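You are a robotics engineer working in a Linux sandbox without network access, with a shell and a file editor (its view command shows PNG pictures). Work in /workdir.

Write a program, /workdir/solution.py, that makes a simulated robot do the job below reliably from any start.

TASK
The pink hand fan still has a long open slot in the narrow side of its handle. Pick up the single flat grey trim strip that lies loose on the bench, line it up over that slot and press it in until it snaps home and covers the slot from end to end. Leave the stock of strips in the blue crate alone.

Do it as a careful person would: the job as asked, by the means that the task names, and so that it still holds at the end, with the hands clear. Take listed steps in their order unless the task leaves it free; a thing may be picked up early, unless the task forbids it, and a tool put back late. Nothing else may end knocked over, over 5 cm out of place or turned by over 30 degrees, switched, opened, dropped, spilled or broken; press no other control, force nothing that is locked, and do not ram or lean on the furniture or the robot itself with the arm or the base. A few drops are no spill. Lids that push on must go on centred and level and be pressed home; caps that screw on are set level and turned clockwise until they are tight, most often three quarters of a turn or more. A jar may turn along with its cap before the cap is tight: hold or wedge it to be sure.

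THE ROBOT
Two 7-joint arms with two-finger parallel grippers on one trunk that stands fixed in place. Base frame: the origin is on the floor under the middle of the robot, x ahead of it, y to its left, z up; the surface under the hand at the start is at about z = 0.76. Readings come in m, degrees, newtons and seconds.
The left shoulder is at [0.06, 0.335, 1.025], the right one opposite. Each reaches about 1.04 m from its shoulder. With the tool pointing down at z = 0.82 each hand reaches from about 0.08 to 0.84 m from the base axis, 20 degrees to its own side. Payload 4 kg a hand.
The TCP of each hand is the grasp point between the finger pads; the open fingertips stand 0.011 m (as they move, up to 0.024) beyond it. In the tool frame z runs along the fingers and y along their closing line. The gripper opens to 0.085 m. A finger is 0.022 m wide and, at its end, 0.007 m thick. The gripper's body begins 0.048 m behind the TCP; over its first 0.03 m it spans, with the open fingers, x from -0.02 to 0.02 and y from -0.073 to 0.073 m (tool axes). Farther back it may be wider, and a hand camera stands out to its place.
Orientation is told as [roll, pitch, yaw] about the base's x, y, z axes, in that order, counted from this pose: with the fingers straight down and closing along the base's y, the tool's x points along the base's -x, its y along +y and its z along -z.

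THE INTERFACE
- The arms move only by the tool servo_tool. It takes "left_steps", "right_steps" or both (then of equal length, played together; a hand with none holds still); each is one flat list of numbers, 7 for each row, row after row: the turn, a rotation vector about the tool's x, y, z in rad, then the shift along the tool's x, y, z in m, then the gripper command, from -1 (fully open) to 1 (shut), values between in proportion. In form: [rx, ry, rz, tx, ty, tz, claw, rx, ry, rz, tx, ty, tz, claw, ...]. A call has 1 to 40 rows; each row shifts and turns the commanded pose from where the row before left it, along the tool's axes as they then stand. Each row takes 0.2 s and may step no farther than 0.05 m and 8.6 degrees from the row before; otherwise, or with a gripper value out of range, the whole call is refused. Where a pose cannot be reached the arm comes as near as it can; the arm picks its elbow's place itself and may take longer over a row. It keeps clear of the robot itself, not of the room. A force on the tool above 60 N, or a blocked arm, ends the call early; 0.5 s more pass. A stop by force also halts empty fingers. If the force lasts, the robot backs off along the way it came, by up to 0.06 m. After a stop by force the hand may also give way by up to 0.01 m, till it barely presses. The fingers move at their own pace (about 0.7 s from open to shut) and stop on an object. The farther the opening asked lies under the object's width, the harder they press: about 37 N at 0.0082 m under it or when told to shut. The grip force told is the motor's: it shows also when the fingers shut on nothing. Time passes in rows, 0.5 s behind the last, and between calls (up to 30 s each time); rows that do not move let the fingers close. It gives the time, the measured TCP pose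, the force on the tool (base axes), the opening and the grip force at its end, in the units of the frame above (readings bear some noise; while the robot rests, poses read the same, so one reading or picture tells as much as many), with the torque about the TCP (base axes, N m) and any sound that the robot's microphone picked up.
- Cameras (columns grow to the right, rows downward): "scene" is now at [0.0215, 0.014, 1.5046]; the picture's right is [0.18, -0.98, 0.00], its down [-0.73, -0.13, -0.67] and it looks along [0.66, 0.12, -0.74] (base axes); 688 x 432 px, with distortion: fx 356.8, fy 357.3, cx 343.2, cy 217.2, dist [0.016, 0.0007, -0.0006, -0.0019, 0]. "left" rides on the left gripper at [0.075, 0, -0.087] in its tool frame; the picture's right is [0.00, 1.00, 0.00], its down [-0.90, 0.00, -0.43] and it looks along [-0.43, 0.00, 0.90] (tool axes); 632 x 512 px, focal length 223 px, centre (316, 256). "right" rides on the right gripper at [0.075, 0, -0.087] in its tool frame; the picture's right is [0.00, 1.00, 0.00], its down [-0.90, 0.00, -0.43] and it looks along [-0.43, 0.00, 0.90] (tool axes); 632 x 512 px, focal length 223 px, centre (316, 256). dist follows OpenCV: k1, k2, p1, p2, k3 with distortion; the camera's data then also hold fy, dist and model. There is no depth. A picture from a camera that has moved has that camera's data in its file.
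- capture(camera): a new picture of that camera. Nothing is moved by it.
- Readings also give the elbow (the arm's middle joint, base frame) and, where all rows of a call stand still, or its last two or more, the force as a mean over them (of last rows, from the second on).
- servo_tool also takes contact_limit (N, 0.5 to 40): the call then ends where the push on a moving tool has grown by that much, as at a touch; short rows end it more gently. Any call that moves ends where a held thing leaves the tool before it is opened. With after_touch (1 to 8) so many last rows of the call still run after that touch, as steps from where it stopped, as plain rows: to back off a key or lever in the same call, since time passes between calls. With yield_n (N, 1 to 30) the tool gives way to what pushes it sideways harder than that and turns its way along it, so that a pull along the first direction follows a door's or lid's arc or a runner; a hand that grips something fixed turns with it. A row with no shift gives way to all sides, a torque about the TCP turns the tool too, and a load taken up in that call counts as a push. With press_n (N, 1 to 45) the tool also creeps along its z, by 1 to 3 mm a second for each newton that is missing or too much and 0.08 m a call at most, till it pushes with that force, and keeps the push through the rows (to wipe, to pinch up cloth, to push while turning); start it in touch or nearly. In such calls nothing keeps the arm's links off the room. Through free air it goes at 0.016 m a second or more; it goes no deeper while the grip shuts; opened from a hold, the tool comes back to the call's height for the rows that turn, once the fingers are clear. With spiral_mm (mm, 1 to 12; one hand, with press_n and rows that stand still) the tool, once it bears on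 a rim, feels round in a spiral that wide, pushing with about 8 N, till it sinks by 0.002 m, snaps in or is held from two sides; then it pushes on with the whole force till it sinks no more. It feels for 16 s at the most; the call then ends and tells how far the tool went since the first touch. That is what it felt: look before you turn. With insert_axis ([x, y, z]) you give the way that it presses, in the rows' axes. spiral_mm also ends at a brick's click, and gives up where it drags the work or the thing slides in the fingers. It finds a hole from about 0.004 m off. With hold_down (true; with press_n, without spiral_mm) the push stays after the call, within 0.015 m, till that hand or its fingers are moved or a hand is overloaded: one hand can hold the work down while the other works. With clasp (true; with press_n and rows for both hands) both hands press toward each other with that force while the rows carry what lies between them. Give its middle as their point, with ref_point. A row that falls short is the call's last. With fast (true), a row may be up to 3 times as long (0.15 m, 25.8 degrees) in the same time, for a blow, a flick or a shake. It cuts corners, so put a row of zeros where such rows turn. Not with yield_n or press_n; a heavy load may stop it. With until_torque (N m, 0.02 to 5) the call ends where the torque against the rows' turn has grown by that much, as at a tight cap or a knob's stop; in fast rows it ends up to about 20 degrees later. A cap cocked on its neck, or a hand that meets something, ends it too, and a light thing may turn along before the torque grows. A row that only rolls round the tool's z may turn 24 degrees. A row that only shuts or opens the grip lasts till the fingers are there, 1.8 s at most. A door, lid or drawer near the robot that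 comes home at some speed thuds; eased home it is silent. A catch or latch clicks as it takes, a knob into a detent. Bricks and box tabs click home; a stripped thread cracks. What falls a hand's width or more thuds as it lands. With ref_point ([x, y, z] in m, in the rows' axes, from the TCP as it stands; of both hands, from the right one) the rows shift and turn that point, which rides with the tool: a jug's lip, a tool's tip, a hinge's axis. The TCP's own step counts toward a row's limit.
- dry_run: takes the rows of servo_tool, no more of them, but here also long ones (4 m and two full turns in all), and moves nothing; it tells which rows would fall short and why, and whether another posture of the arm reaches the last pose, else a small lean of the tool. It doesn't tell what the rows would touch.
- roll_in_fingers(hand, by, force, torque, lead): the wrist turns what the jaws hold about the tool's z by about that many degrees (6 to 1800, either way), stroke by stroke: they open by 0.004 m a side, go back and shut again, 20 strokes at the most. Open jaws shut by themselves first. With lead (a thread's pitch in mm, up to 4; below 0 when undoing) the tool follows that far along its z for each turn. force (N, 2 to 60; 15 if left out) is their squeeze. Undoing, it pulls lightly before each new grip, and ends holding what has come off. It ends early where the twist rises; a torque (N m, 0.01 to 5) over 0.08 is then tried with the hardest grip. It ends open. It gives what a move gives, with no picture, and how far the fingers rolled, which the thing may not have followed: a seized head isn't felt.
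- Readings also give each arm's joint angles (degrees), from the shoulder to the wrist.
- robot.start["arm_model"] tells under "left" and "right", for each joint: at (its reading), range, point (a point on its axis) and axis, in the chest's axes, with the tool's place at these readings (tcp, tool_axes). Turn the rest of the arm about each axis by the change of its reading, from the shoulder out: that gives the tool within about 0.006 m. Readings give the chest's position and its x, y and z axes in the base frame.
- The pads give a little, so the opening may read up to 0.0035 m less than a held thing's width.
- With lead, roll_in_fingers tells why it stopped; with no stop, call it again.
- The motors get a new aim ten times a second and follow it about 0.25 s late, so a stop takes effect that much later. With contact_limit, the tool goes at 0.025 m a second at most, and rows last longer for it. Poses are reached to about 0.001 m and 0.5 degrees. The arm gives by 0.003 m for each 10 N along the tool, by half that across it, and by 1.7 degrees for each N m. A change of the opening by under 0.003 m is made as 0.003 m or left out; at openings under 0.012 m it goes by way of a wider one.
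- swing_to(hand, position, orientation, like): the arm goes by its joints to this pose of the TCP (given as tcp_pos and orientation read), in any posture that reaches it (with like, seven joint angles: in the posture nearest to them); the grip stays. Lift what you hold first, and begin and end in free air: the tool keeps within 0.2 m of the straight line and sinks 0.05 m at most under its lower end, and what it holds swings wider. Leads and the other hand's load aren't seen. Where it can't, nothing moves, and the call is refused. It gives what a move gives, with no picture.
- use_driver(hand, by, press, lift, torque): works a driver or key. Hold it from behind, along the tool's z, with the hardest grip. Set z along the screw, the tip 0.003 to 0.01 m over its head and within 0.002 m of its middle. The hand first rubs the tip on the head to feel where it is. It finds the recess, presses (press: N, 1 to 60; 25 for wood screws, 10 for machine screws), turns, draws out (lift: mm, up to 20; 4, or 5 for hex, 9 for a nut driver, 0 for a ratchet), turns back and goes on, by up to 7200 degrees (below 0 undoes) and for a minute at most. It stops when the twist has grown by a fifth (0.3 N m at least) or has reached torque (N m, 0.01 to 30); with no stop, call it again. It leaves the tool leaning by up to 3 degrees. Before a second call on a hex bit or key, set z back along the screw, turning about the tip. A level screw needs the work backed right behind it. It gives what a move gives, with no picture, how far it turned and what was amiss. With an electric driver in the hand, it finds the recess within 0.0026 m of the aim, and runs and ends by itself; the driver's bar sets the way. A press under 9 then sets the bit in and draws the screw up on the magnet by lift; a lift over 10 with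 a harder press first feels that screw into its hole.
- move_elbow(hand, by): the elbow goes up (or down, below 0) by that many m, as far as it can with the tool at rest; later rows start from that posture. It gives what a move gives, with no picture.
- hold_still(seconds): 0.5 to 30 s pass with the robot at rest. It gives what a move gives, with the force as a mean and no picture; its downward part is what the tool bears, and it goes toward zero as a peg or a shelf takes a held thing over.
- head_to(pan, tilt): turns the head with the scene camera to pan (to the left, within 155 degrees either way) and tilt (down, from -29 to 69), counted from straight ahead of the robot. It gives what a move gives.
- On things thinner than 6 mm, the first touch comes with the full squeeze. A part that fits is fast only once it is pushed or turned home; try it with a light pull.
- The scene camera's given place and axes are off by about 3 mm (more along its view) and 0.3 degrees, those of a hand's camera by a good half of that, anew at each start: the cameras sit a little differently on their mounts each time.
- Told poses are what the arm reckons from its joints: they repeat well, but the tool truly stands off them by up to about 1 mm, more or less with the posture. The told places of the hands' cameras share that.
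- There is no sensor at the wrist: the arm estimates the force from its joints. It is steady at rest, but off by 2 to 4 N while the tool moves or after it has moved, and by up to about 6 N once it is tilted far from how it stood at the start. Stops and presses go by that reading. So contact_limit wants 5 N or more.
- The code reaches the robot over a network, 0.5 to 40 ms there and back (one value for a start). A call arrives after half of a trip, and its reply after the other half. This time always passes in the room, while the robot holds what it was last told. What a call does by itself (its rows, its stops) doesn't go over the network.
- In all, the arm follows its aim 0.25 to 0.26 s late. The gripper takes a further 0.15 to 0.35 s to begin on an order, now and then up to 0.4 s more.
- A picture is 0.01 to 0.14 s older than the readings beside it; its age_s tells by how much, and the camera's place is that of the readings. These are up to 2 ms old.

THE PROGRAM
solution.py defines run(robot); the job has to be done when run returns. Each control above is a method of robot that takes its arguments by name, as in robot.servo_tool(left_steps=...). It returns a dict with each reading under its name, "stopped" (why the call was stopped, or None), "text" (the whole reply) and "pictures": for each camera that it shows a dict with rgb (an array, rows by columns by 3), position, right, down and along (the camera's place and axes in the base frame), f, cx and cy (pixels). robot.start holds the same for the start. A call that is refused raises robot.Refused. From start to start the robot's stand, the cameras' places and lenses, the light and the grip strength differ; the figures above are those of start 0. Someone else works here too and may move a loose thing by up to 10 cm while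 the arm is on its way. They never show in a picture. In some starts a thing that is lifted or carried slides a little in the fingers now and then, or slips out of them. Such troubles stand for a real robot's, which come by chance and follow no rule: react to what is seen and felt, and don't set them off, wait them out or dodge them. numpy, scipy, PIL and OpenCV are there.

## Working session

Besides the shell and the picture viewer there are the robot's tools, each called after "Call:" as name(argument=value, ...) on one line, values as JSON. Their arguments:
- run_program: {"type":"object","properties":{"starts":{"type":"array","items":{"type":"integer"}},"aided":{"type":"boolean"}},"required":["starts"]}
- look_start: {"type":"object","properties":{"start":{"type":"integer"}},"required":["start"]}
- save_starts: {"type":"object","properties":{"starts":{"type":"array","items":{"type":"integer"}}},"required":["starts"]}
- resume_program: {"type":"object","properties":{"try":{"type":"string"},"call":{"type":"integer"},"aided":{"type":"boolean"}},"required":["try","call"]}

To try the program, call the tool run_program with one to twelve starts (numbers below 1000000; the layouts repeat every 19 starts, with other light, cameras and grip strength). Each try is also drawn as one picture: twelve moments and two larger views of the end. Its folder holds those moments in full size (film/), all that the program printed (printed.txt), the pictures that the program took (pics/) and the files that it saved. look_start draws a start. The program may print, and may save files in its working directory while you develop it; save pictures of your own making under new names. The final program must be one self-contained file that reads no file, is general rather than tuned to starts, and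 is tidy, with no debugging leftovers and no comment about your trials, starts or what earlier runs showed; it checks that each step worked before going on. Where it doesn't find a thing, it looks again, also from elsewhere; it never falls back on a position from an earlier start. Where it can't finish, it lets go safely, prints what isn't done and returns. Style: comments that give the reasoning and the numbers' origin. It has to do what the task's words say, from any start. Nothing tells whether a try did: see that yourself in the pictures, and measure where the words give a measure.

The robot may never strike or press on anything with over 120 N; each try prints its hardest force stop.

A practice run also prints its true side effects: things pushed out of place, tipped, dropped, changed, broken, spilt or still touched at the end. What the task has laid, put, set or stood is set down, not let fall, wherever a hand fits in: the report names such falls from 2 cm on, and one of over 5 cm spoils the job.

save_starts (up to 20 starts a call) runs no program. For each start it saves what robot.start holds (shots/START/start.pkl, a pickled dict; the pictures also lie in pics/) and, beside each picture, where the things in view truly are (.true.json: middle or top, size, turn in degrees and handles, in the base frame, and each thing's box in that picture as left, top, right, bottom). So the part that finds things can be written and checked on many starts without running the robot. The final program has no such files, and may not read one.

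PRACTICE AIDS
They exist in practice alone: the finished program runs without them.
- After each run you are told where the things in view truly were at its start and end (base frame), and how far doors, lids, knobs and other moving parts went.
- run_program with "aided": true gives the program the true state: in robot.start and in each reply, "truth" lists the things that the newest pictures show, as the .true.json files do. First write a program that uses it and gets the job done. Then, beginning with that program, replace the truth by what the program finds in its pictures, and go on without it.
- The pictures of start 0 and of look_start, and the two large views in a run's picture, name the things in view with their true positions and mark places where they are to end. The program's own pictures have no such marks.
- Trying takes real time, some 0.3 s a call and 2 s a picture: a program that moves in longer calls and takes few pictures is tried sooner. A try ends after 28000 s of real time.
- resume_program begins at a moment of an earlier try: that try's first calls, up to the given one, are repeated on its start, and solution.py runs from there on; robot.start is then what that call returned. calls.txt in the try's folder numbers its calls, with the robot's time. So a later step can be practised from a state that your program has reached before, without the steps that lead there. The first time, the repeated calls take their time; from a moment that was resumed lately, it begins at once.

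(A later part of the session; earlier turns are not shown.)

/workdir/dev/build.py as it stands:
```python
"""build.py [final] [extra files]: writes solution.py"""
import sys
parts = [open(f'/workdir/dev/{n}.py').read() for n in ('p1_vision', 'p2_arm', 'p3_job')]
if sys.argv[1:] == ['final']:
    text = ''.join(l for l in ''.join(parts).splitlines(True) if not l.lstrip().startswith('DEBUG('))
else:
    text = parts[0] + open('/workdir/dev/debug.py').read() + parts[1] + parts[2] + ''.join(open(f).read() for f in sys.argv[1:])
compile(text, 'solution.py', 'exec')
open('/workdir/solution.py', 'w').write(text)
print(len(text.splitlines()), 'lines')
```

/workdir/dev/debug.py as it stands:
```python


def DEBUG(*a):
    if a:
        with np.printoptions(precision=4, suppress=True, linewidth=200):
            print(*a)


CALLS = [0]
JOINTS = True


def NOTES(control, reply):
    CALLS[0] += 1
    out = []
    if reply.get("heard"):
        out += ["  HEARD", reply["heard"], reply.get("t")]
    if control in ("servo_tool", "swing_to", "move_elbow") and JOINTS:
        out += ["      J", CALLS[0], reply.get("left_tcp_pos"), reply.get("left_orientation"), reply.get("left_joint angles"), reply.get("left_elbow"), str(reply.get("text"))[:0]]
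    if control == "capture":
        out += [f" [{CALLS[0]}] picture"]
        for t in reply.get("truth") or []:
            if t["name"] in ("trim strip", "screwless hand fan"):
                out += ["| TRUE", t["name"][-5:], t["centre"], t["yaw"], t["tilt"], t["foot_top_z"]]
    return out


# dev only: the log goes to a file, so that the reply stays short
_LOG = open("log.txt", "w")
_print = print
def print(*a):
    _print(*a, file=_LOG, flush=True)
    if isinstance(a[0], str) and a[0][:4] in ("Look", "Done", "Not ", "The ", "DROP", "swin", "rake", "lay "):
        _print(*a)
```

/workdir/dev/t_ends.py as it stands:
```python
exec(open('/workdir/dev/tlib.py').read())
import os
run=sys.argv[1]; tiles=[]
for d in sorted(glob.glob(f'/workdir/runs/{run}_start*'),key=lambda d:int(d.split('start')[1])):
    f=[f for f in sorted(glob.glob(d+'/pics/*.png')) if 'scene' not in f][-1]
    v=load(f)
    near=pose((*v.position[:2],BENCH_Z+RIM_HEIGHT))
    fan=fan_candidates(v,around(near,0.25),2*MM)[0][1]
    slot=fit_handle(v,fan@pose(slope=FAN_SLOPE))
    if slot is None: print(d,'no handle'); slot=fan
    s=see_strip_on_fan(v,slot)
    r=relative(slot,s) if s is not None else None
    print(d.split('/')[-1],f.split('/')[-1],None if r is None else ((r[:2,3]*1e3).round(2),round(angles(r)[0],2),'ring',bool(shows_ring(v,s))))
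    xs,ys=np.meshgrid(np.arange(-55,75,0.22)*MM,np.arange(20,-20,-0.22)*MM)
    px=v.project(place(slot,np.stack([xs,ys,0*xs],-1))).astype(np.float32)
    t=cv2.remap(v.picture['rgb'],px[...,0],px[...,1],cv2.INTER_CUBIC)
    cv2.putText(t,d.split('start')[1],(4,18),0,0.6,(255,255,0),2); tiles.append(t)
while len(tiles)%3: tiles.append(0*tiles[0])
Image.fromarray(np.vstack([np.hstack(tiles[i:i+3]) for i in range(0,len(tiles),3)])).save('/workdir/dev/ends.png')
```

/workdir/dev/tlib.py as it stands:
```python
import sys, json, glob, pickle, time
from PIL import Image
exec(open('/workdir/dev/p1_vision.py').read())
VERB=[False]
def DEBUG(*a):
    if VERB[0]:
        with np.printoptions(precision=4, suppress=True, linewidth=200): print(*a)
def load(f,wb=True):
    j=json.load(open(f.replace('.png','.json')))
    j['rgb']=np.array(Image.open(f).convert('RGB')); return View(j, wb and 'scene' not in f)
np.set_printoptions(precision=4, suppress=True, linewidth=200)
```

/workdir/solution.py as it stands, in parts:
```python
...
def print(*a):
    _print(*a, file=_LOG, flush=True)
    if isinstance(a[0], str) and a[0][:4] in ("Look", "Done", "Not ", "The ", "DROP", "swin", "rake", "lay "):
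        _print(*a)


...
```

Call:
run_program(starts=[20,21,22,25,26,32,33,35,37,18], aided=true)

```text
start 20: the program ran to its end; ended at 237 s after 152 calls; force stops 0; side effects: none; picture: runs/057_start20/film.png
truly, at the start (base frame, m): screwless hand fan middle [0.713, -0.079, 0.783], turned -18.0 degrees; trim strip middle [0.62, 0.05, 0.761], turned -90.0 degrees; charging cable middle [0.714, -0.17, 0.763]; red work block middle [0.75, -0.3, 0.775], turned -88.0 degrees; driver bit middle [0.653, -0.511, 0.777], turned to -0.0 degrees (shut 0.0, open 360.0); small screwdriver middle [0.791, -0.375, 0.764], turned -78.0 degrees; fan head middle [0.797, -0.106, 0.788], turned to 0.0 degrees (shut 0.0, open 80.0); charging plug middle [0.81, -0.171, 0.765], turned -91.0 degrees
truly, at the end (base frame, m): screwless hand fan middle [0.713, -0.079, 0.783], turned -18.0 degrees; driver bit middle [0.653, -0.511, 0.777], turned to -0.0 degrees (shut 0.0, open 360.0); small screw middle [0.658, -0.357, 0.761], turned 30.0 degrees
truly, parts that move: driver bit turns from 0 (shut) to 360 (open) degrees: -0 at the start, -0 to -0 on the way, -0 at the end; fan head turns from 0 (shut) to 80 (open) degrees: 0 at the start, 0 to 0.1 on the way, 0.1 at the end; fan button slides from 0 (shut) to 1 (open) mm: -0 at the start, -0 to -0 on the way, -0 at the end
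DROP [-15.   -4.4   7.3 -11.1  -4.9]
Looking again: dropped on purpose
DROP [-88.8  -7.9  12.4   6.9   6.3]
Looking again: dropped on purpose
DROP [-5.5  0.8  4.   0.3  2.2]
Looking again: dropped on purpose
Looking again: the fingers missed the strip
Looking again: the fingers missed the strip
Done: the strip has snapped home and covers the slot.

start 21: the program ran to its end; ended at 425 s after 216 calls; force stops 0; side effects: none; picture: runs/057_start21/film.png
truly, at the start (base frame, m): screwless hand fan middle [0.763, -0.078, 0.783], turned -18.0 degrees; trim strip middle [0.67, 0.05, 0.761], turned -90.0 degrees
truly, at the end (base frame, m): screwless hand fan middle [0.763, -0.079, 0.783], turned -17.0 degrees; driver bit middle [0.703, -0.511, 0.777], turned to -0.0 degrees (shut 0.0, open 360.0)
truly, parts that move: driver bit turns from 0 (shut) to 360 (open) degrees: -0 at the start, -0 to -0 on the way, -0 at the end; fan head turns from 0 (shut) to 80 (open) degrees: 0 at the start, 0 to 0 on the way, 0 at the end; fan button slides from 0 (shut) to 1 (open) mm: -0 at the start, -0 to -0 on the way, -0 at the end
DROP [-82.8   1.3  11.1  -7.6  -3.1]
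Looking again: stopped in row 4 (left hand): the held thing left the tool; the commanded pose is now the measured one
rake [ 0.     -0.022  -0.0136] [-95.2702  32.       0.    ]
DROP [-59.6  -2.7  18.    8.6   4.2]
Looking again: dropped on purpose
rake [ 0.03    0.022  -0.0139] [-2.2456 32.      0.    ]
lay down True [0.57   0.09   0.7708]
DROP [-11.   -3.6   5.7  -5.9   4.6]
Looking again: dropped on purpose
Looking again: stopped in row 4 (left hand): the held thing left the tool; the commanded pose is now the measured one
lay down False [0.55   0.09   0.7707]
Looking again: stopped in row 2 (left hand): the held thing left the tool; the commanded pose is now the measured one
Done: the strip has snapped home and covers the slot.

start 22: the program ran to its end; ended at 386 s after 220 calls; force stops 0; side effects: none; picture: runs/057_start22/film.png
truly, at the start (base frame, m): screwless hand fan middle [0.813, -0.078, 0.783], turned -18.0 degrees; trim strip middle [0.72, 0.05, 0.761], turned -90.0 degrees; charging cable middle [0.814, -0.17, 0.763]; red work block middle [0.85, -0.3, 0.775], turned -87.0 degrees; small screwdriver middle [0.891, -0.374, 0.764], turned -78.0 degrees
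truly, at the end (base frame, m): screwless hand fan middle [0.807, -0.118, 0.783], turned 4.0 degrees
truly, parts that move: fan head turns from 0 (shut) to 80 (open) degrees: 0 at the start, 0 to 1.1 on the way, 1.1 at the end; fan button slides from 0 (shut) to 1 (open) mm: -0 at the start, -0 to -0 on the way, -0 at the end; driver bit turns from 0 (shut) to 360 (open) degrees: -0 at the start, -0 to -0 on the way, -0 at the end
DROP [-16.   -0.    4.4   1.1  -1.2]
Looking again: dropped on purpose
Looking again: the strip did not snap in
DROP [-20.8  -0.6   7.8  -0.6   2.2]
Looking again: dropped on purpose
Looking again: the fingers missed the strip
DROP [-16.    4.2   6.7 -10.2   1.5]
Looking again: dropped on purpose
swing 21.0
rake [-0.      0.022  -0.0141] [-21.5166  32.      -0.    ]
lay down True [0.65   0.11   0.7702]
Done: the strip has snapped home and covers the slot.

start 25: the program ran to its end; ended at 232 s after 135 calls; force stops 0; side effects: none; picture: runs/057_start25/film.png
truly, at the start (base frame, m): screwless hand fan middle [0.813, -0.079, 0.783], turned -18.0 degrees; charging cable middle [0.814, -0.17, 0.763]; trim strip middle [0.72, 0.05, 0.761], turned -90.0 degrees
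truly, at the end (base frame, m): screwless hand fan middle [0.813, -0.079, 0.783], turned -18.0 degrees
truly, parts that move: fan head turns from 0 (shut) to 80 (open) degrees: 0 at the start, 0 to 0 on the way, 0 at the end; fan button slides from 0 (shut) to 1 (open) mm: -0 at the start, -0 to -0 on the way, -0 at the end; driver bit turns from 0 (shut) to 360 (open) degrees: -0 at the start, -0 to -0 on the way, -0 at the end
DROP [13.6 -1.2  6.1 17.9  5.9]
Looking again: dropped on purpose
DROP [-10.7  -4.8   5.  -13.8  -6.4]
Looking again: dropped on purpose
DROP [-60.8   5.3  11.3   4.9  -7.6]
Looking again: dropped on purpose
lay down True [0.63   0.09   0.7705]
Done: the strip has snapped home and covers the slot.

start 26: the program ran to its end; ended at 304 s after 165 calls; force stops 0; side effects: none; picture: runs/057_start26/film.png
truly, at the start (base frame, m): screwless hand fan middle [0.713, -0.079, 0.783], turned -18.0 degrees; trim strip middle [0.62, 0.05, 0.761], turned -90.0 degrees; charging cable middle [0.714, -0.17, 0.763]
truly, at the end (base frame, m): screwless hand fan middle [0.713, -0.079, 0.783], turned -18.0 degrees; driver bit middle [0.653, -0.511, 0.777], turned to -0.0 degrees (shut 0.0, open 360.0); small screw middle [0.658, -0.357, 0.761], turned 30.0 degrees
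truly, parts that move: driver bit turns from 0 (shut) to 360 (open) degrees: -0 at the start, -0 to -0 on the way, -0 at the end; fan head turns from 0 (shut) to 80 (open) degrees: 0 at the start, 0 to 0 on the way, 0 at the end; fan button slides from 0 (shut) to 1 (open) mm: -0 at the start, -0 to -0 on the way, -0 at the end
DROP [-56.1   5.3  11.1 -10.6   1.3]
Looking again: dropped on purpose
Looking again: the strip is no longer where it lay
rake [ 0.03   -0.022  -0.0145] [-29.7422  32.      -0.    ]
lay down False [0.51   0.09   0.7699]
DROP [-8.   3.7  8.5 -2.8  5.2]
Looking again: dropped on purpose
DROP [-100.7   -1.    10.3   -6.2   -6.8]
Looking again: dropped on purpose
Done: the strip has snapped home and covers the slot.

start 32: the program ran to its end; ended at 181 s after 108 calls; force stops 0; side effects: none; picture: runs/057_start32/film.png
truly, at the start (base frame, m): screwless hand fan middle [0.713, -0.079, 0.783], turned -18.0 degrees; trim strip middle [0.62, 0.05, 0.761], turned -90.0 degrees; charging cable middle [0.714, -0.17, 0.763]; red work block middle [0.75, -0.3, 0.775], turned -88.0 degrees; fan head middle [0.797, -0.106, 0.788], turned to 0.0 degrees (shut 0.0, open 80.0); charging plug middle [0.81, -0.171, 0.765], turned -91.0 degrees; driver bit middle [0.653, -0.511, 0.777], turned to -0.0 degrees (shut 0.0, open 360.0)
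truly, at the end (base frame, m): screwless hand fan middle [0.713, -0.079, 0.783], turned -18.0 degrees; driver bit middle [0.653, -0.511, 0.777], turned to -0.0 degrees (shut 0.0, open 360.0)
truly, parts that move: fan head turns from 0 (shut) to 80 (open) degrees: 0 at the start, 0 to 0 on the way, 0 at the end; driver bit turns from 0 (shut) to 360 (open) degrees: -0 at the start, -0 to -0 on the way, -0 at the end; fan button slides from 0 (shut) to 1 (open) mm: -0 at the start, -0 to -0 on the way, -0 at the end
DROP [-17.   -0.5   4.7   0.4   2.4]
Looking again: stopped in row 5 (left hand): the held thing left the tool; the commanded pose is now the measured one
DROP [-100.7   -5.    21.2  -12.1    9.5]
Looking again: dropped on purpose
DROP [-14.    0.6   4.9  -0.7  -2.6]
Looking again: dropped on purpose
Done: the strip has snapped home and covers the slot.

start 33: the program ran to its end; ended at 107 s after 61 calls; force stops 0; side effects: none; picture: runs/057_start33/film.png
truly, at the start (base frame, m): screwless hand fan middle [0.763, -0.079, 0.783], turned -18.0 degrees; trim strip middle [0.67, 0.05, 0.761], turned -90.0 degrees; charging cable middle [0.764, -0.17, 0.763]
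truly, at the end (base frame, m): screwless hand fan middle [0.763, -0.079, 0.783], turned -18.0 degrees; driver bit middle [0.703, -0.511, 0.777], turned to -0.0 degrees (shut 0.0, open 360.0)
truly, parts that move: driver bit turns from 0 (shut) to 360 (open) degrees: -0 at the start, -0 to -0 on the way, -0 at the end; fan head turns from 0 (shut) to 80 (open) degrees: 0 at the start, 0 to 0 on the way, 0 at the end; fan button slides from 0 (shut) to 1 (open) mm: -0 at the start, -0 to -0 on the way, -0 at the end
DROP [-16.5  -0.5   6.5   0.6  -2.5]
Looking again: dropped on purpose
Done: the strip has snapped home and covers the slot.

start 35: the program ran to its end; ended at 130 s after 76 calls; force stops 0; side effects: none; picture: runs/057_start35/film.png
truly, at the start (base frame, m): screwless hand fan middle [0.763, -0.079, 0.783], turned -18.0 degrees; charging cable middle [0.764, -0.17, 0.763]; red work block middle [0.8, -0.3, 0.775], turned -88.0 degrees; driver bit middle [0.703, -0.511, 0.777], turned to -0.0 degrees (shut 0.0, open 360.0); small screwdriver middle [0.841, -0.375, 0.764], turned -78.0 degrees; trim strip middle [0.67, 0.05, 0.761], turned -90.0 degrees
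truly, at the end (base frame, m): screwless hand fan middle [0.764, -0.077, 0.783], turned -19.0 degrees; driver bit middle [0.703, -0.511, 0.777], turned to -0.0 degrees (shut 0.0, open 360.0); small screw middle [0.708, -0.357, 0.761], turned 30.0 degrees
truly, parts that move: driver bit turns from 0 (shut) to 360 (open) degrees: -0 at the start, -0 to -0 on the way, -0 at the end; fan head turns from 0 (shut) to 80 (open) degrees: 0 at the start, 0 to 1.2 on the way, 1.2 at the end; fan button slides from 0 (shut) to 1 (open) mm: -0 at the start, -0 to -0 on the way, -0 at the end
DROP [-6.8 -0.6  5.8  0.9  3.4]
Looking again: dropped on purpose
Looking again: the fingers missed the strip
Done: the strip has snapped home and covers the slot.

start 37: the program ran to its end; ended at 205 s after 107 calls; force stops 0; side effects: none; picture: runs/057_start37/film.png
truly, at the start (base frame, m): screwless hand fan middle [0.763, -0.079, 0.783], turned -18.0 degrees; trim strip middle [0.67, 0.05, 0.761], turned -90.0 degrees
truly, at the end (base frame, m): screwless hand fan middle [0.783, -0.041, 0.783], turned -39.0 degrees; driver bit middle [0.703, -0.511, 0.777], turned to -0.0 degrees (shut 0.0, open 360.0)
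truly, parts that move: driver bit turns from 0 (shut) to 360 (open) degrees: -0 at the start, -0 to -0 on the way, -0 at the end; fan head turns from 0 (shut) to 80 (open) degrees: 0 at the start, 0 to 0.4 on the way, 0.3 at the end; fan button slides from 0 (shut) to 1 (open) mm: -0 at the start, -0 to -0 on the way, -0 at the end
DROP [-50.6  -6.9  16.4   5.  -13.6]
Looking again: dropped on purpose
swing -21.0
lay down True [0.61   0.09   0.7699]
Done: the strip has snapped home and covers the slot.

start 18: the program ran to its end; ended at 510 s after 245 calls; force stops 0; side effects: none; picture: runs/057_start18/film.png
truly, at the start (base frame, m): screwless hand fan middle [0.763, -0.079, 0.783], turned -18.0 degrees; trim strip middle [0.67, 0.05, 0.761], turned -90.0 degrees; charging cable middle [0.764, -0.17, 0.763]; red work block middle [0.8, -0.3, 0.775], turned -88.0 degrees
truly, at the end (base frame, m): screwless hand fan middle [0.757, -0.118, 0.783], turned 3.0 degrees; driver bit middle [0.703, -0.511, 0.777], turned to -0.0 degrees (shut 0.0, open 360.0); small screw middle [0.708, -0.357, 0.761], turned 30.0 degrees
truly, parts that move: driver bit turns from 0 (shut) to 360 (open) degrees: -0 at the start, -0 to -0 on the way, -0 at the end; fan head turns from 0 (shut) to 80 (open) degrees: 0 at the start, 0 to 0.8 on the way, 0.8 at the end; fan button slides from 0 (shut) to 1 (open) mm: -0 at the start, -0 to -0 on the way, -0 at the end
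DROP [-11.   -1.    5.7  -0.4  -4. ]
Looking again: stopped in row 4 (left hand): the held thing left the tool; the commanded pose is now the measured one
DROP [-46.5   2.6   9.5 -12.2  14. ]
Looking again: dropped on purpose
Looking again: the strip is no longer where it lay
rake [ 0.03   -0.022  -0.0143] [-36.6414  32.       0.    ]
lay down True [0.57 0.09 0.77]
DROP [-6.5  0.3  3.7  1.1 -0.2]
Looking again: stopped in row 14 (left hand): the held thing left the tool; the commanded pose is now the measured one
swing 21.0
rake [ 0.      0.022  -0.0143] [-4.9874 32.      0.    ]
lay down True [0.57   0.09   0.7699]
Looking again: stopped in row 32 (left hand): the held thing left the tool; the commanded pose is now the measured one
lay down True [0.55   0.13   0.7702]
Done: the strip has snapped home and covers the slot.
```

```bash
cd /workdir && python3 dev/build.py final && echo "DEBUG lines: $(grep -c 'DEBUG\|NOTES' solution.py)"; awk 'length>100' solution.py; cp solution.py dev/final_v5.py; diff dev/final_v4.py dev/final_v5.py; grep -n "open(\|truth" solution.py; python3 - <<'EOF'
import ast,re,collections
src=open('/workdir/solution.py').read()
t=ast.parse(src)
names=[n.name for n in ast.walk(t) if isinstance(n,(ast.FunctionDef,ast.ClassDef))]
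names+=[x.id for n in t.body if isinstance(n,ast.Assign) for tt in n.targets for x in ast.walk(tt) if isinstance(x,ast.Name)]
print('unused:',[n for n in names if len(re.findall(r'\b'+n+r'\b',src))<2])
EOF
```

```text
1084 lines
DEBUG lines: 0
26c26
< CUTOUT_X = 32.2 * MM
---
> CUTOUT_X = 31.4 * MM
292a293,306
> def find_cutout(view, strip):
>     """How clearly the cut-out shows at the strip's x end, and its x there.
> 
>     It is darker or less blue than the face 4 mm to either side. It is sought over 10 mm, since a
>     strip that lies tilted is placed less well along its length.
>     """
>     grid = level_grid((CUTOUT_X - 9 * MM, CUTOUT_X + 9 * MM, -2.5 * MM, 2.6 * MM), 0, 0.25 * MM)
>     dips = 0
>     for layer in ("blue", "bluish"):
>         profile = gaussian_filter1d(view.at(layer, place(strip, grid)).mean(0), 3)
>         dips += np.maximum(np.minimum(profile[:-32], profile[32:]) - profile[16:-16], 0)
>     return dips.max(), grid[0, 16 + dips.argmax(), 0]
> 
> 
295,301c309,311
<     along, across = np.array([-4, 0, 4])[:, None] * MM, np.linspace(-2.5, 2.5, 5) * MM
<     dips = []
<     for end in (1, -1):
<         patch = np.stack(np.broadcast_arrays(end * (CUTOUT_X + along), across, 0), -1)
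<         before, middle, after = view.at("blue", place(strip, patch)).mean(1)
<         dips.append((before + after) / 2 - middle)
<     if abs(dips[0] - dips[1]) < 20:  # the cut-out is darker by 50 levels or more
---
>     ways = strip, strip @ pose(heading=180)
>     dips = [find_cutout(view, way)[0] for way in ways]
>     if abs(dips[0] - dips[1]) < 30:  # the cut-out makes about 50 or more, other things under 20
303c313
<     return strip @ pose(heading=0 if dips[0] > dips[1] else 180)
---
>     return ways[np.argmax(dips)]
311,312c321
<     # The strip's round ends fix it less well along its length than its sides do across it.
<     shifts = level_grid(MM * np.array([-1.5, 1.6, -0.6, 0.7]), 0, 0.3 * MM).reshape(-1, 3)
---
>     expected = pose((find_cutout(view, strip)[1] - CUTOUT_X + RING_X, 0, 0))
314c323
<     for centre in shifts + (RING_X, 0, 0):
---
>     for centre in level_grid(around(expected, 0.9 * MM), 0, 0.3 * MM).reshape(-1, 3):
317c326
<     return max(contrasts) > 0.022  # even blurred, the ring is 3 % darker; grain makes up to 1.5 %
---
>     return max(contrasts) > 0.02  # even blurred, the ring is 3 % darker; grain makes about 1 %
unused: ['run']
```

Call:
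run_program(starts=[7087,18088,29089,140090,251091,362092,473093,584094,695095,706096,817097,928098])

```text
start 7087: the program ran to its end; ended at 276 s after 168 calls; force stops 0; side effects: none; picture: runs/058_start7087/film.png
truly, at the start (base frame, m): screwless hand fan middle [0.813, -0.079, 0.783], turned -18.0 degrees; trim strip middle [0.72, 0.05, 0.761], turned -90.0 degrees; charging cable middle [0.814, -0.17, 0.763]; red work block middle [0.85, -0.3, 0.775], turned -88.0 degrees; driver bit middle [0.753, -0.511, 0.777], turned to -0.0 degrees (shut 0.0, open 360.0)
truly, at the end (base frame, m): screwless hand fan middle [0.814, -0.079, 0.783], turned -18.0 degrees
truly, parts that move: driver bit turns from 0 (shut) to 360 (open) degrees: -0 at the start, -0 to -0 on the way, -0 at the end; fan head turns from 0 (shut) to 80 (open) degrees: 0 at the start, 0 to 0 on the way, 0 at the end; fan button slides from 0 (shut) to 1 (open) mm: -0 at the start, -0 to -0 on the way, -0 at the end
Looking again: stopped in row 8 (left hand): the held thing left the tool; the commanded pose is now the measured one
Looking again: stopped in row 6 (left hand): the held thing left the tool; the commanded pose is now the measured one
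Done: the strip has snapped home and covers the slot.

start 18088: the program ran to its end; ended at 159 s after 89 calls; force stops 0; side effects: none; picture: runs/058_start18088/film.png
truly, at the start (base frame, m): screwless hand fan middle [0.813, -0.079, 0.783], turned -18.0 degrees; trim strip middle [0.72, 0.05, 0.761], turned -90.0 degrees; charging cable middle [0.814, -0.17, 0.763]; red work block middle [0.85, -0.3, 0.775], turned -88.0 degrees; driver bit middle [0.753, -0.511, 0.777], turned to -0.0 degrees (shut 0.0, open 360.0); small screwdriver middle [0.891, -0.375, 0.764], turned -78.0 degrees
truly, at the end (base frame, m): screwless hand fan middle [0.813, -0.078, 0.783], turned -18.0 degrees
truly, parts that move: driver bit turns from 0 (shut) to 360 (open) degrees: -0 at the start, -0 to -0 on the way, -0 at the end; fan head turns from 0 (shut) to 80 (open) degrees: 0 at the start, 0 to 0 on the way, -0 at the end; fan button slides from 0 (shut) to 1 (open) mm: -0 at the start, -0 to -0 on the way, -0 at the end
Looking again: stopped in row 6 (left hand): the held thing left the tool; the commanded pose is now the measured one
Done: the strip has snapped home and covers the slot.

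start 29089: the program ran to its end; ended at 77 s after 46 calls; force stops 0; side effects: none; picture: runs/058_start29089/film.png
truly, at the start (base frame, m): screwless hand fan middle [0.813, -0.079, 0.783], turned -18.0 degrees; trim strip middle [0.72, 0.05, 0.761], turned -90.0 degrees
truly, at the end (base frame, m): screwless hand fan middle [0.813, -0.079, 0.783], turned -18.0 degrees
truly, parts that move: fan head turns from 0 (shut) to 80 (open) degrees: 0 at the start, 0 to 0 on the way, 0 at the end; fan button slides from 0 (shut) to 1 (open) mm: -0 at the start, -0 to -0 on the way, -0 at the end; driver bit turns from 0 (shut) to 360 (open) degrees: -0 at the start, -0 to -0 on the way, -0 at the end
Done: the strip has snapped home and covers the slot.

start 140090: the program ran to its end; ended at 111 s after 66 calls; force stops 0; side effects: none; picture: runs/058_start140090/film.png
truly, at the start (base frame, m): screwless hand fan middle [0.813, -0.079, 0.783], turned -18.0 degrees; trim strip middle [0.72, 0.05, 0.761], turned -90.0 degrees
truly, at the end (base frame, m): screwless hand fan middle [0.813, -0.079, 0.783], turned -18.0 degrees
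truly, parts that move: fan head turns from 0 (shut) to 80 (open) degrees: 0 at the start, 0 to 0 on the way, 0 at the end; fan button slides from 0 (shut) to 1 (open) mm: -0 at the start, -0 to -0 on the way, -0 at the end; driver bit turns from 0 (shut) to 360 (open) degrees: -0 at the start, -0 to -0 on the way, -0 at the end
Looking again: stopped in row 6 (left hand): the held thing left the tool; the commanded pose is now the measured one
Done: the strip has snapped home and covers the slot.

start 251091: the program ran to its end; ended at 795 s after 415 calls; force stops 0; side effects: none; picture: runs/058_start251091/film.png
truly, at the start (base frame, m): screwless hand fan middle [0.813, -0.078, 0.783], turned -18.0 degrees; charging cable middle [0.814, -0.17, 0.763]; red work block middle [0.85, -0.3, 0.775], turned -87.0 degrees; driver bit middle [0.753, -0.511, 0.777], turned to -0.0 degrees (shut 0.0, open 360.0); trim strip middle [0.72, 0.05, 0.761], turned -90.0 degrees; small screwdriver middle [0.891, -0.374, 0.764], turned -78.0 degrees; fan head middle [0.897, -0.106, 0.788], turned to 0.0 degrees (shut 0.0, open 80.0)
truly, at the end (base frame, m): screwless hand fan middle [0.804, -0.108, 0.783], turned -2.0 degrees
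truly, parts that move: driver bit turns from 0 (shut) to 360 (open) degrees: -0 at the start, -0 to -0 on the way, -0 at the end; fan head turns from 0 (shut) to 80 (open) degrees: 0 at the start, 0 to 1.4 on the way, 1.4 at the end; fan button slides from 0 (shut) to 1 (open) mm: -0 at the start, -0 to -0 on the way, -0 at the end; feeder switch turns from -12 (shut) to 12 (open) degrees: 12 at the start, 12 to 12 on the way, 12 at the end
Looking again: stopped in row 7 (left hand): the held thing left the tool; the commanded pose is now the measured one
Looking again: stopped in row 30 (left hand): the held thing left the tool; the commanded pose is now the measured one
Looking again: stopped in row 4 (right hand): the held thing left the tool; the commanded pose is now the measured one
Looking again: stopped in row 12 (right hand): the held thing left the tool; the commanded pose is now the measured one
Looking again: stopped in row 2 (right hand): the held thing left the tool; the commanded pose is now the measured one
Looking again: the strip is no longer where it lay
Looking again: stopped in row 1 (right hand): the held thing left the tool; the commanded pose is now the measured one
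Looking again: stopped in row 1 (right hand): the held thing left the tool; the commanded pose is now the measured one
Looking again: stopped in row 7 (left hand): the held thing left the tool; the commanded pose is now the measured one
Looking again: the fingers missed the strip
Looking again: the strip lies askew on the slot
Looking again: the fingers missed the strip
Looking again: the fingers missed the strip
Looking again: the fingers missed the strip
Looking again: the fingers missed the strip
Looking again: the fingers missed the strip
Not done: the strip is not pressed into the slot, because no hand gets hold of the strip, which lies loose on the fan

start 362092: the program ran to its end; ended at 76 s after 45 calls; force stops 0; side effects: none; picture: runs/058_start362092/film.png
truly, at the start (base frame, m): screwless hand fan middle [0.813, -0.079, 0.783], turned -18.0 degrees; trim strip middle [0.72, 0.05, 0.761], turned -90.0 degrees; charging cable middle [0.814, -0.17, 0.763]
truly, at the end (base frame, m): screwless hand fan middle [0.813, -0.079, 0.783], turned -18.0 degrees
truly, parts that move: fan head turns from 0 (shut) to 80 (open) degrees: 0 at the start, 0 to 0 on the way, 0 at the end; fan button slides from 0 (shut) to 1 (open) mm: -0 at the start, -0 to -0 on the way, -0 at the end; driver bit turns from 0 (shut) to 360 (open) degrees: -0 at the start, -0 to -0 on the way, -0 at the end
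Done: the strip has snapped home and covers the slot.

start 473093: the program ran to its end; ended at 80 s after 46 calls; force stops 0; side effects: none; picture: runs/058_start473093/film.png
truly, at the start (base frame, m): screwless hand fan middle [0.813, -0.078, 0.783], turned -18.0 degrees; trim strip middle [0.72, 0.05, 0.761], turned -90.0 degrees; charging cable middle [0.814, -0.17, 0.763]; red work block middle [0.85, -0.3, 0.775], turned -87.0 degrees
truly, at the end (base frame, m): screwless hand fan middle [0.813, -0.079, 0.783], turned -18.0 degrees
truly, parts that move: fan head turns from 0 (shut) to 80 (open) degrees: 0 at the start, 0 to 0 on the way, 0 at the end; fan button slides from 0 (shut) to 1 (open) mm: -0 at the start, -0 to -0 on the way, -0 at the end; driver bit turns from 0 (shut) to 360 (open) degrees: -0 at the start, -0 to -0 on the way, -0 at the end
Done: the strip has snapped home and covers the slot.

start 584094: the program ran to its end; ended at 79 s after 47 calls; force stops 0; side effects: none; picture: runs/058_start584094/film.png
truly, at the start (base frame, m): screwless hand fan middle [0.763, -0.079, 0.783], turned -18.0 degrees; trim strip middle [0.67, 0.05, 0.761], turned -90.0 degrees; charging cable middle [0.764, -0.17, 0.763]; red work block middle [0.8, -0.3, 0.775], turned -88.0 degrees; driver bit middle [0.703, -0.511, 0.777], turned to -0.0 degrees (shut 0.0, open 360.0); small screwdriver middle [0.841, -0.375, 0.764], turned -78.0 degrees; fan head middle [0.847, -0.106, 0.788], turned to 0.0 degrees (shut 0.0, open 80.0)
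truly, at the end (base frame, m): screwless hand fan middle [0.763, -0.079, 0.783], turned -18.0 degrees; driver bit middle [0.703, -0.511, 0.777], turned to -0.0 degrees (shut 0.0, open 360.0); small screw middle [0.708, -0.357, 0.761], turned 30.0 degrees
truly, parts that move: driver bit turns from 0 (shut) to 360 (open) degrees: -0 at the start, -0 to -0 on the way, -0 at the end; fan head turns from 0 (shut) to 80 (open) degrees: 0 at the start, 0 to 0.1 on the way, 0.1 at the end; fan button slides from 0 (shut) to 1 (open) mm: -0 at the start, -0 to -0 on the way, -0 at the end
Done: the strip has snapped home and covers the slot.

start 695095: the program ran to its end; ended at 80 s after 49 calls; force stops 0; side effects: none; picture: runs/058_start695095/film.png
truly, at the start (base frame, m): screwless hand fan middle [0.763, -0.078, 0.783], turned -18.0 degrees; charging cable middle [0.764, -0.17, 0.763]; trim strip middle [0.67, 0.05, 0.761], turned -90.0 degrees; red work block middle [0.8, -0.3, 0.775], turned -87.0 degrees; fan head middle [0.847, -0.106, 0.788], turned to 0.0 degrees (shut 0.0, open 80.0); charging plug middle [0.86, -0.171, 0.765], turned -91.0 degrees; driver bit middle [0.703, -0.511, 0.777], turned to -0.0 degrees (shut 0.0, open 360.0)
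truly, at the end (base frame, m): screwless hand fan middle [0.763, -0.079, 0.783], turned -18.0 degrees; driver bit middle [0.703, -0.511, 0.777], turned to -0.0 degrees (shut 0.0, open 360.0)
truly, parts that move: fan head turns from 0 (shut) to 80 (open) degrees: 0 at the start, 0 to 0 on the way, 0 at the end; driver bit turns from 0 (shut) to 360 (open) degrees: -0 at the start, -0 to -0 on the way, -0 at the end; fan button slides from 0 (shut) to 1 (open) mm: -0 at the start, -0 to -0 on the way, -0 at the end
Done: the strip has snapped home and covers the slot.

start 706096: the program ran to its end; ended at 81 s after 49 calls; force stops 0; side effects: none; picture: runs/058_start706096/film.png
truly, at the start (base frame, m): screwless hand fan middle [0.763, -0.079, 0.783], turned -18.0 degrees; trim strip middle [0.67, 0.05, 0.761], turned -90.0 degrees; charging cable middle [0.764, -0.17, 0.763]; red work block middle [0.8, -0.3, 0.775], turned -88.0 degrees; driver bit middle [0.703, -0.511, 0.777], turned to -0.0 degrees (shut 0.0, open 360.0); small screwdriver middle [0.841, -0.375, 0.764], turned -78.0 degrees
truly, at the end (base frame, m): screwless hand fan middle [0.763, -0.079, 0.783], turned -18.0 degrees; driver bit middle [0.703, -0.511, 0.777], turned to -0.0 degrees (shut 0.0, open 360.0); small screw middle [0.708, -0.357, 0.761], turned 30.0 degrees
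truly, parts that move: driver bit turns from 0 (shut) to 360 (open) degrees: -0 at the start, -0 to -0 on the way, -0 at the end; fan head turns from 0 (shut) to 80 (open) degrees: 0 at the start, 0 to 0 on the way, 0 at the end; fan button slides from 0 (shut) to 1 (open) mm: -0 at the start, -0 to -0 on the way, -0 at the end
Done: the strip has snapped home and covers the slot.

start 817097: the program ran to its end; ended at 78 s after 48 calls; force stops 0; side effects: none; picture: runs/058_start817097/film.png
truly, at the start (base frame, m): screwless hand fan middle [0.763, -0.078, 0.783], turned -18.0 degrees; trim strip middle [0.67, 0.05, 0.761], turned -90.0 degrees; charging cable middle [0.764, -0.17, 0.763]; red work block middle [0.8, -0.3, 0.775], turned -87.0 degrees; fan head middle [0.847, -0.106, 0.788], turned to 0.0 degrees (shut 0.0, open 80.0); charging plug middle [0.86, -0.171, 0.765], turned -91.0 degrees; driver bit middle [0.703, -0.511, 0.777], turned to -0.0 degrees (shut 0.0, open 360.0)
truly, at the end (base frame, m): screwless hand fan middle [0.763, -0.079, 0.783], turned -18.0 degrees; driver bit middle [0.703, -0.511, 0.777], turned to -0.0 degrees (shut 0.0, open 360.0)
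truly, parts that move: fan head turns from 0 (shut) to 80 (open) degrees: 0 at the start, 0 to 0 on the way, 0 at the end; driver bit turns from 0 (shut) to 360 (open) degrees: -0 at the start, -0 to -0 on the way, -0 at the end; fan button slides from 0 (shut) to 1 (open) mm: -0 at the start, -0 to -0 on the way, -0 at the end
Done: the strip has snapped home and covers the slot.

start 928098: the program ran to its end; ended at 78 s after 49 calls; force stops 0; side effects: none; picture: runs/058_start928098/film.png
truly, at the start (base frame, m): screwless hand fan middle [0.763, -0.079, 0.783], turned -18.0 degrees; trim strip middle [0.67, 0.05, 0.761], turned -90.0 degrees; charging cable middle [0.764, -0.17, 0.763]; red work block middle [0.8, -0.3, 0.775], turned -88.0 degrees; driver bit middle [0.703, -0.511, 0.777], turned to -0.0 degrees (shut 0.0, open 360.0); small screwdriver middle [0.841, -0.375, 0.764], turned -78.0 degrees
truly, at the end (base frame, m): screwless hand fan middle [0.763, -0.079, 0.783], turned -18.0 degrees; driver bit middle [0.703, -0.511, 0.777], turned to -0.0 degrees (shut 0.0, open 360.0); small screw middle [0.708, -0.357, 0.761], turned 30.0 degrees
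truly, parts that move: driver bit turns from 0 (shut) to 360 (open) degrees: -0 at the start, -0 to -0 on the way, -0 at the end; fan head turns from 0 (shut) to 80 (open) degrees: 0 at the start, 0 to 0 on the way, 0 at the end; fan button slides from 0 (shut) to 1 (open) mm: -0 at the start, -0 to -0 on the way, -0 at the end
Done: the strip has snapped home and covers the slot.
```

View /workdir/runs/058_start251091/film.png

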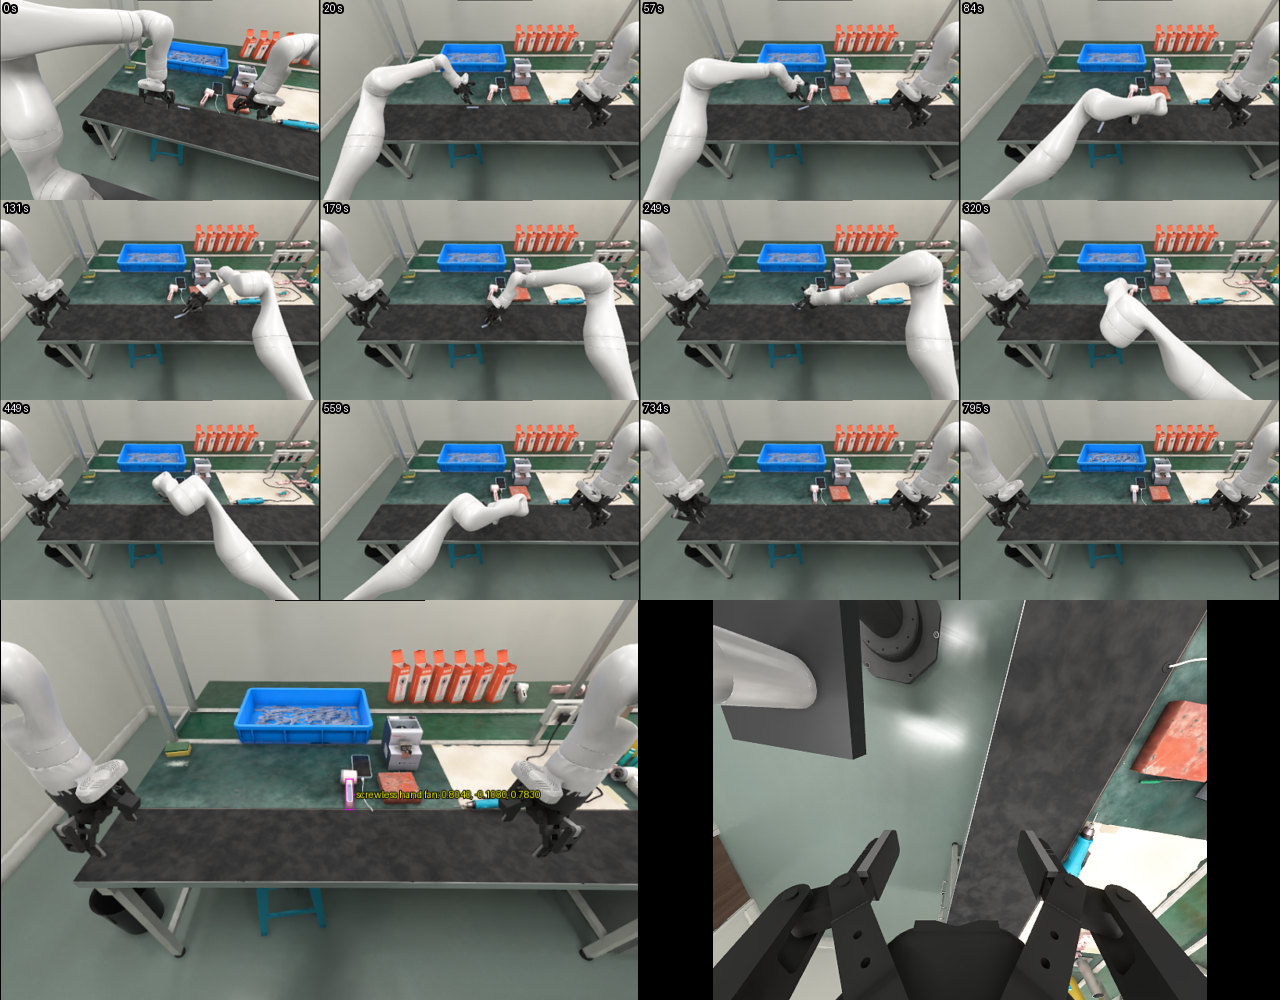

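```bash
cd /workdir && ls runs/058_start251091/ && ls runs/058_start251091/pics/*.png | xargs -n1 basename | tr '\n' ' '; echo; grep -n "capture" runs/058_start251091/calls.txt | awk -F: '{print $2}' | awk '{printf "%s@%s ",$1,$2}'; echo; grep -v "capture\|servo_tool$" runs/058_start251091/calls.txt | cut -c1-150; python3 dev/t_ends.py 058
```

```text
calls.txt
film
film.png
pics
printed.txt
solution.py
000_left.png 000_right.png 000_scene.png 005_scene.png 008_left.png 010_left.png 013_left.png 016_left.png 033_left.png 036_left.png 038_left.png 042_left.png 045_left.png 049_left.png 066_left.png 068_left.png 072_right.png 076_right.png 096_right.png 099_right.png 105_right.png 108_right.png 124_right.png 126_right.png 128_right.png 132_right.png 147_right.png 149_right.png 151_right.png 154_right.png 161_right.png 165_right.png 180_right.png 183_right.png 186_right.png 189_right.png 200_right.png 202_right.png 208_right.png 211_right.png 213_right.png 215_right.png 217_right.png 220_right.png 225_right.png 227_right.png 229_right.png 231_right.png 233_right.png 237_right.png 249_right.png 251_right.png 253_right.png 256_right.png 271_right.png 273_right.png 275_right.png 277_right.png 287_right.png 289_right.png 291_right.png 293_right.png 305_right.png 307_right.png 310_left.png 313_left.png 320_left.png 323_left.png 338_left.png 340_left.png 342_left.png 345_left.png 356_left.png 362_left.png 364_left.png 366_left.png 370_left.png 377_left.png 379_left.png 381_left.png 384_left.png 386_left.png 390_left.png 392_left.png 394_left.png 397_left.png 405_left.png 408_left.png 410_left.png 413_left.png 419_left.png 421_left.png 423_left.png 426_left.png 433_left.png 435_left.png 437_left.png 440_left.png 446_left.png 448_left.png 450_left.png 453_left.png 461_left.png 463_left.png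 
4@7.1 6@13.7 8@16.9 10@20.1 13@24.4 26@47.9 28@50.8 30@53.2 33@58.4 36@61.5 39@66.0 52@93.6 54@97.4 57@107.0 60@111.1 75@145.4 77@148.4 82@172.7 85@177.7 98@199.5 100@202.9 102@206.8 105@211.0 118@235.3 120@238.2 122@240.9 125@245.4 131@259.7 134@264.8 148@294.3 151@298.5 153@302.8 156@307.1 166@320.3 168@323.4 174@337.0 176@339.9 178@342.2 180@344.3 182@347.7 185@352.9 189@365.5 191@368.3 193@370.7 195@372.9 197@376.5 200@380.9 211@399.9 213@401.7 215@405.2 218@409.4 232@431.0 234@433.5 236@436.9 238@440.0 247@463.6 249@465.7 251@468.6 253@471.9 263@500.9 265@503.0 268@512.9 271@518.4 277@534.4 280@539.1 294@569.3 296@572.5 298@576.5 301@581.9 311@596.1 317@613.5 319@616.2 321@619.3 324@623.7 331@637.7 333@639.7 335@642.7 338@647.1 340@649.0 343@660.2 345@662.9 347@665.9 350@670.4 358@690.0 360@692.7 362@695.8 365@700.3 371@713.8 373@715.6 375@719.6 378@724.0 384@739.0 386@740.8 388@744.8 391@749.3 397@762.8 399@764.6 401@768.0 404@772.2 411@787.4 413@789.2 
3 7.0 s head_to
80 169.0 s swing_to
129 255.4 s swing_to
172 333.5 s swing_to
187 361.2 s swing_to
209 396.4 s swing_to
230 426.8 s swing_to
261 496.6 s swing_to
275 530.3 s swing_to
315 608.9 s swing_to
356 685.3 s swing_to
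058_start7087 198_left.png (array([-0.5, -0. ]), np.float64(-0.07), 'ring', True)
058_start18088 110_right.png (array([-0.16,  0.01]), np.float64(0.12), 'ring', True)
058_start29089 056_left.png (array([-0.33, -0.07]), np.float64(0.04), 'ring', True)
058_start140090 082_left.png (array([-1.22,  0.08]), np.float64(-0.18), 'ring', True)
058_start251091 463_left.png (array([0.29, 0.16]), np.float64(0.23), 'ring', True)
058_start362092 055_left.png (array([-0.27, -0.06]), np.float64(-0.12), 'ring', True)
058_start473093 057_left.png (array([-0.21, -0.05]), np.float64(-0.78), 'ring', True)
058_start584094 058_left.png (array([-0.46, -0.03]), np.float64(-0.0), 'ring', True)
058_start695095 059_left.png (array([-0.45,  0.  ]), np.float64(-0.26), 'ring', True)
058_start706096 060_left.png (array([-0.26,  0.02]), np.float64(0.16), 'ring', True)
058_start817097 058_left.png (array([-0.22, -0.08]), np.float64(-0.32), 'ring', True)
058_start928098 059_left.png (array([-0.15,  0.02]), np.float64(-0.28), 'ring', True)
```

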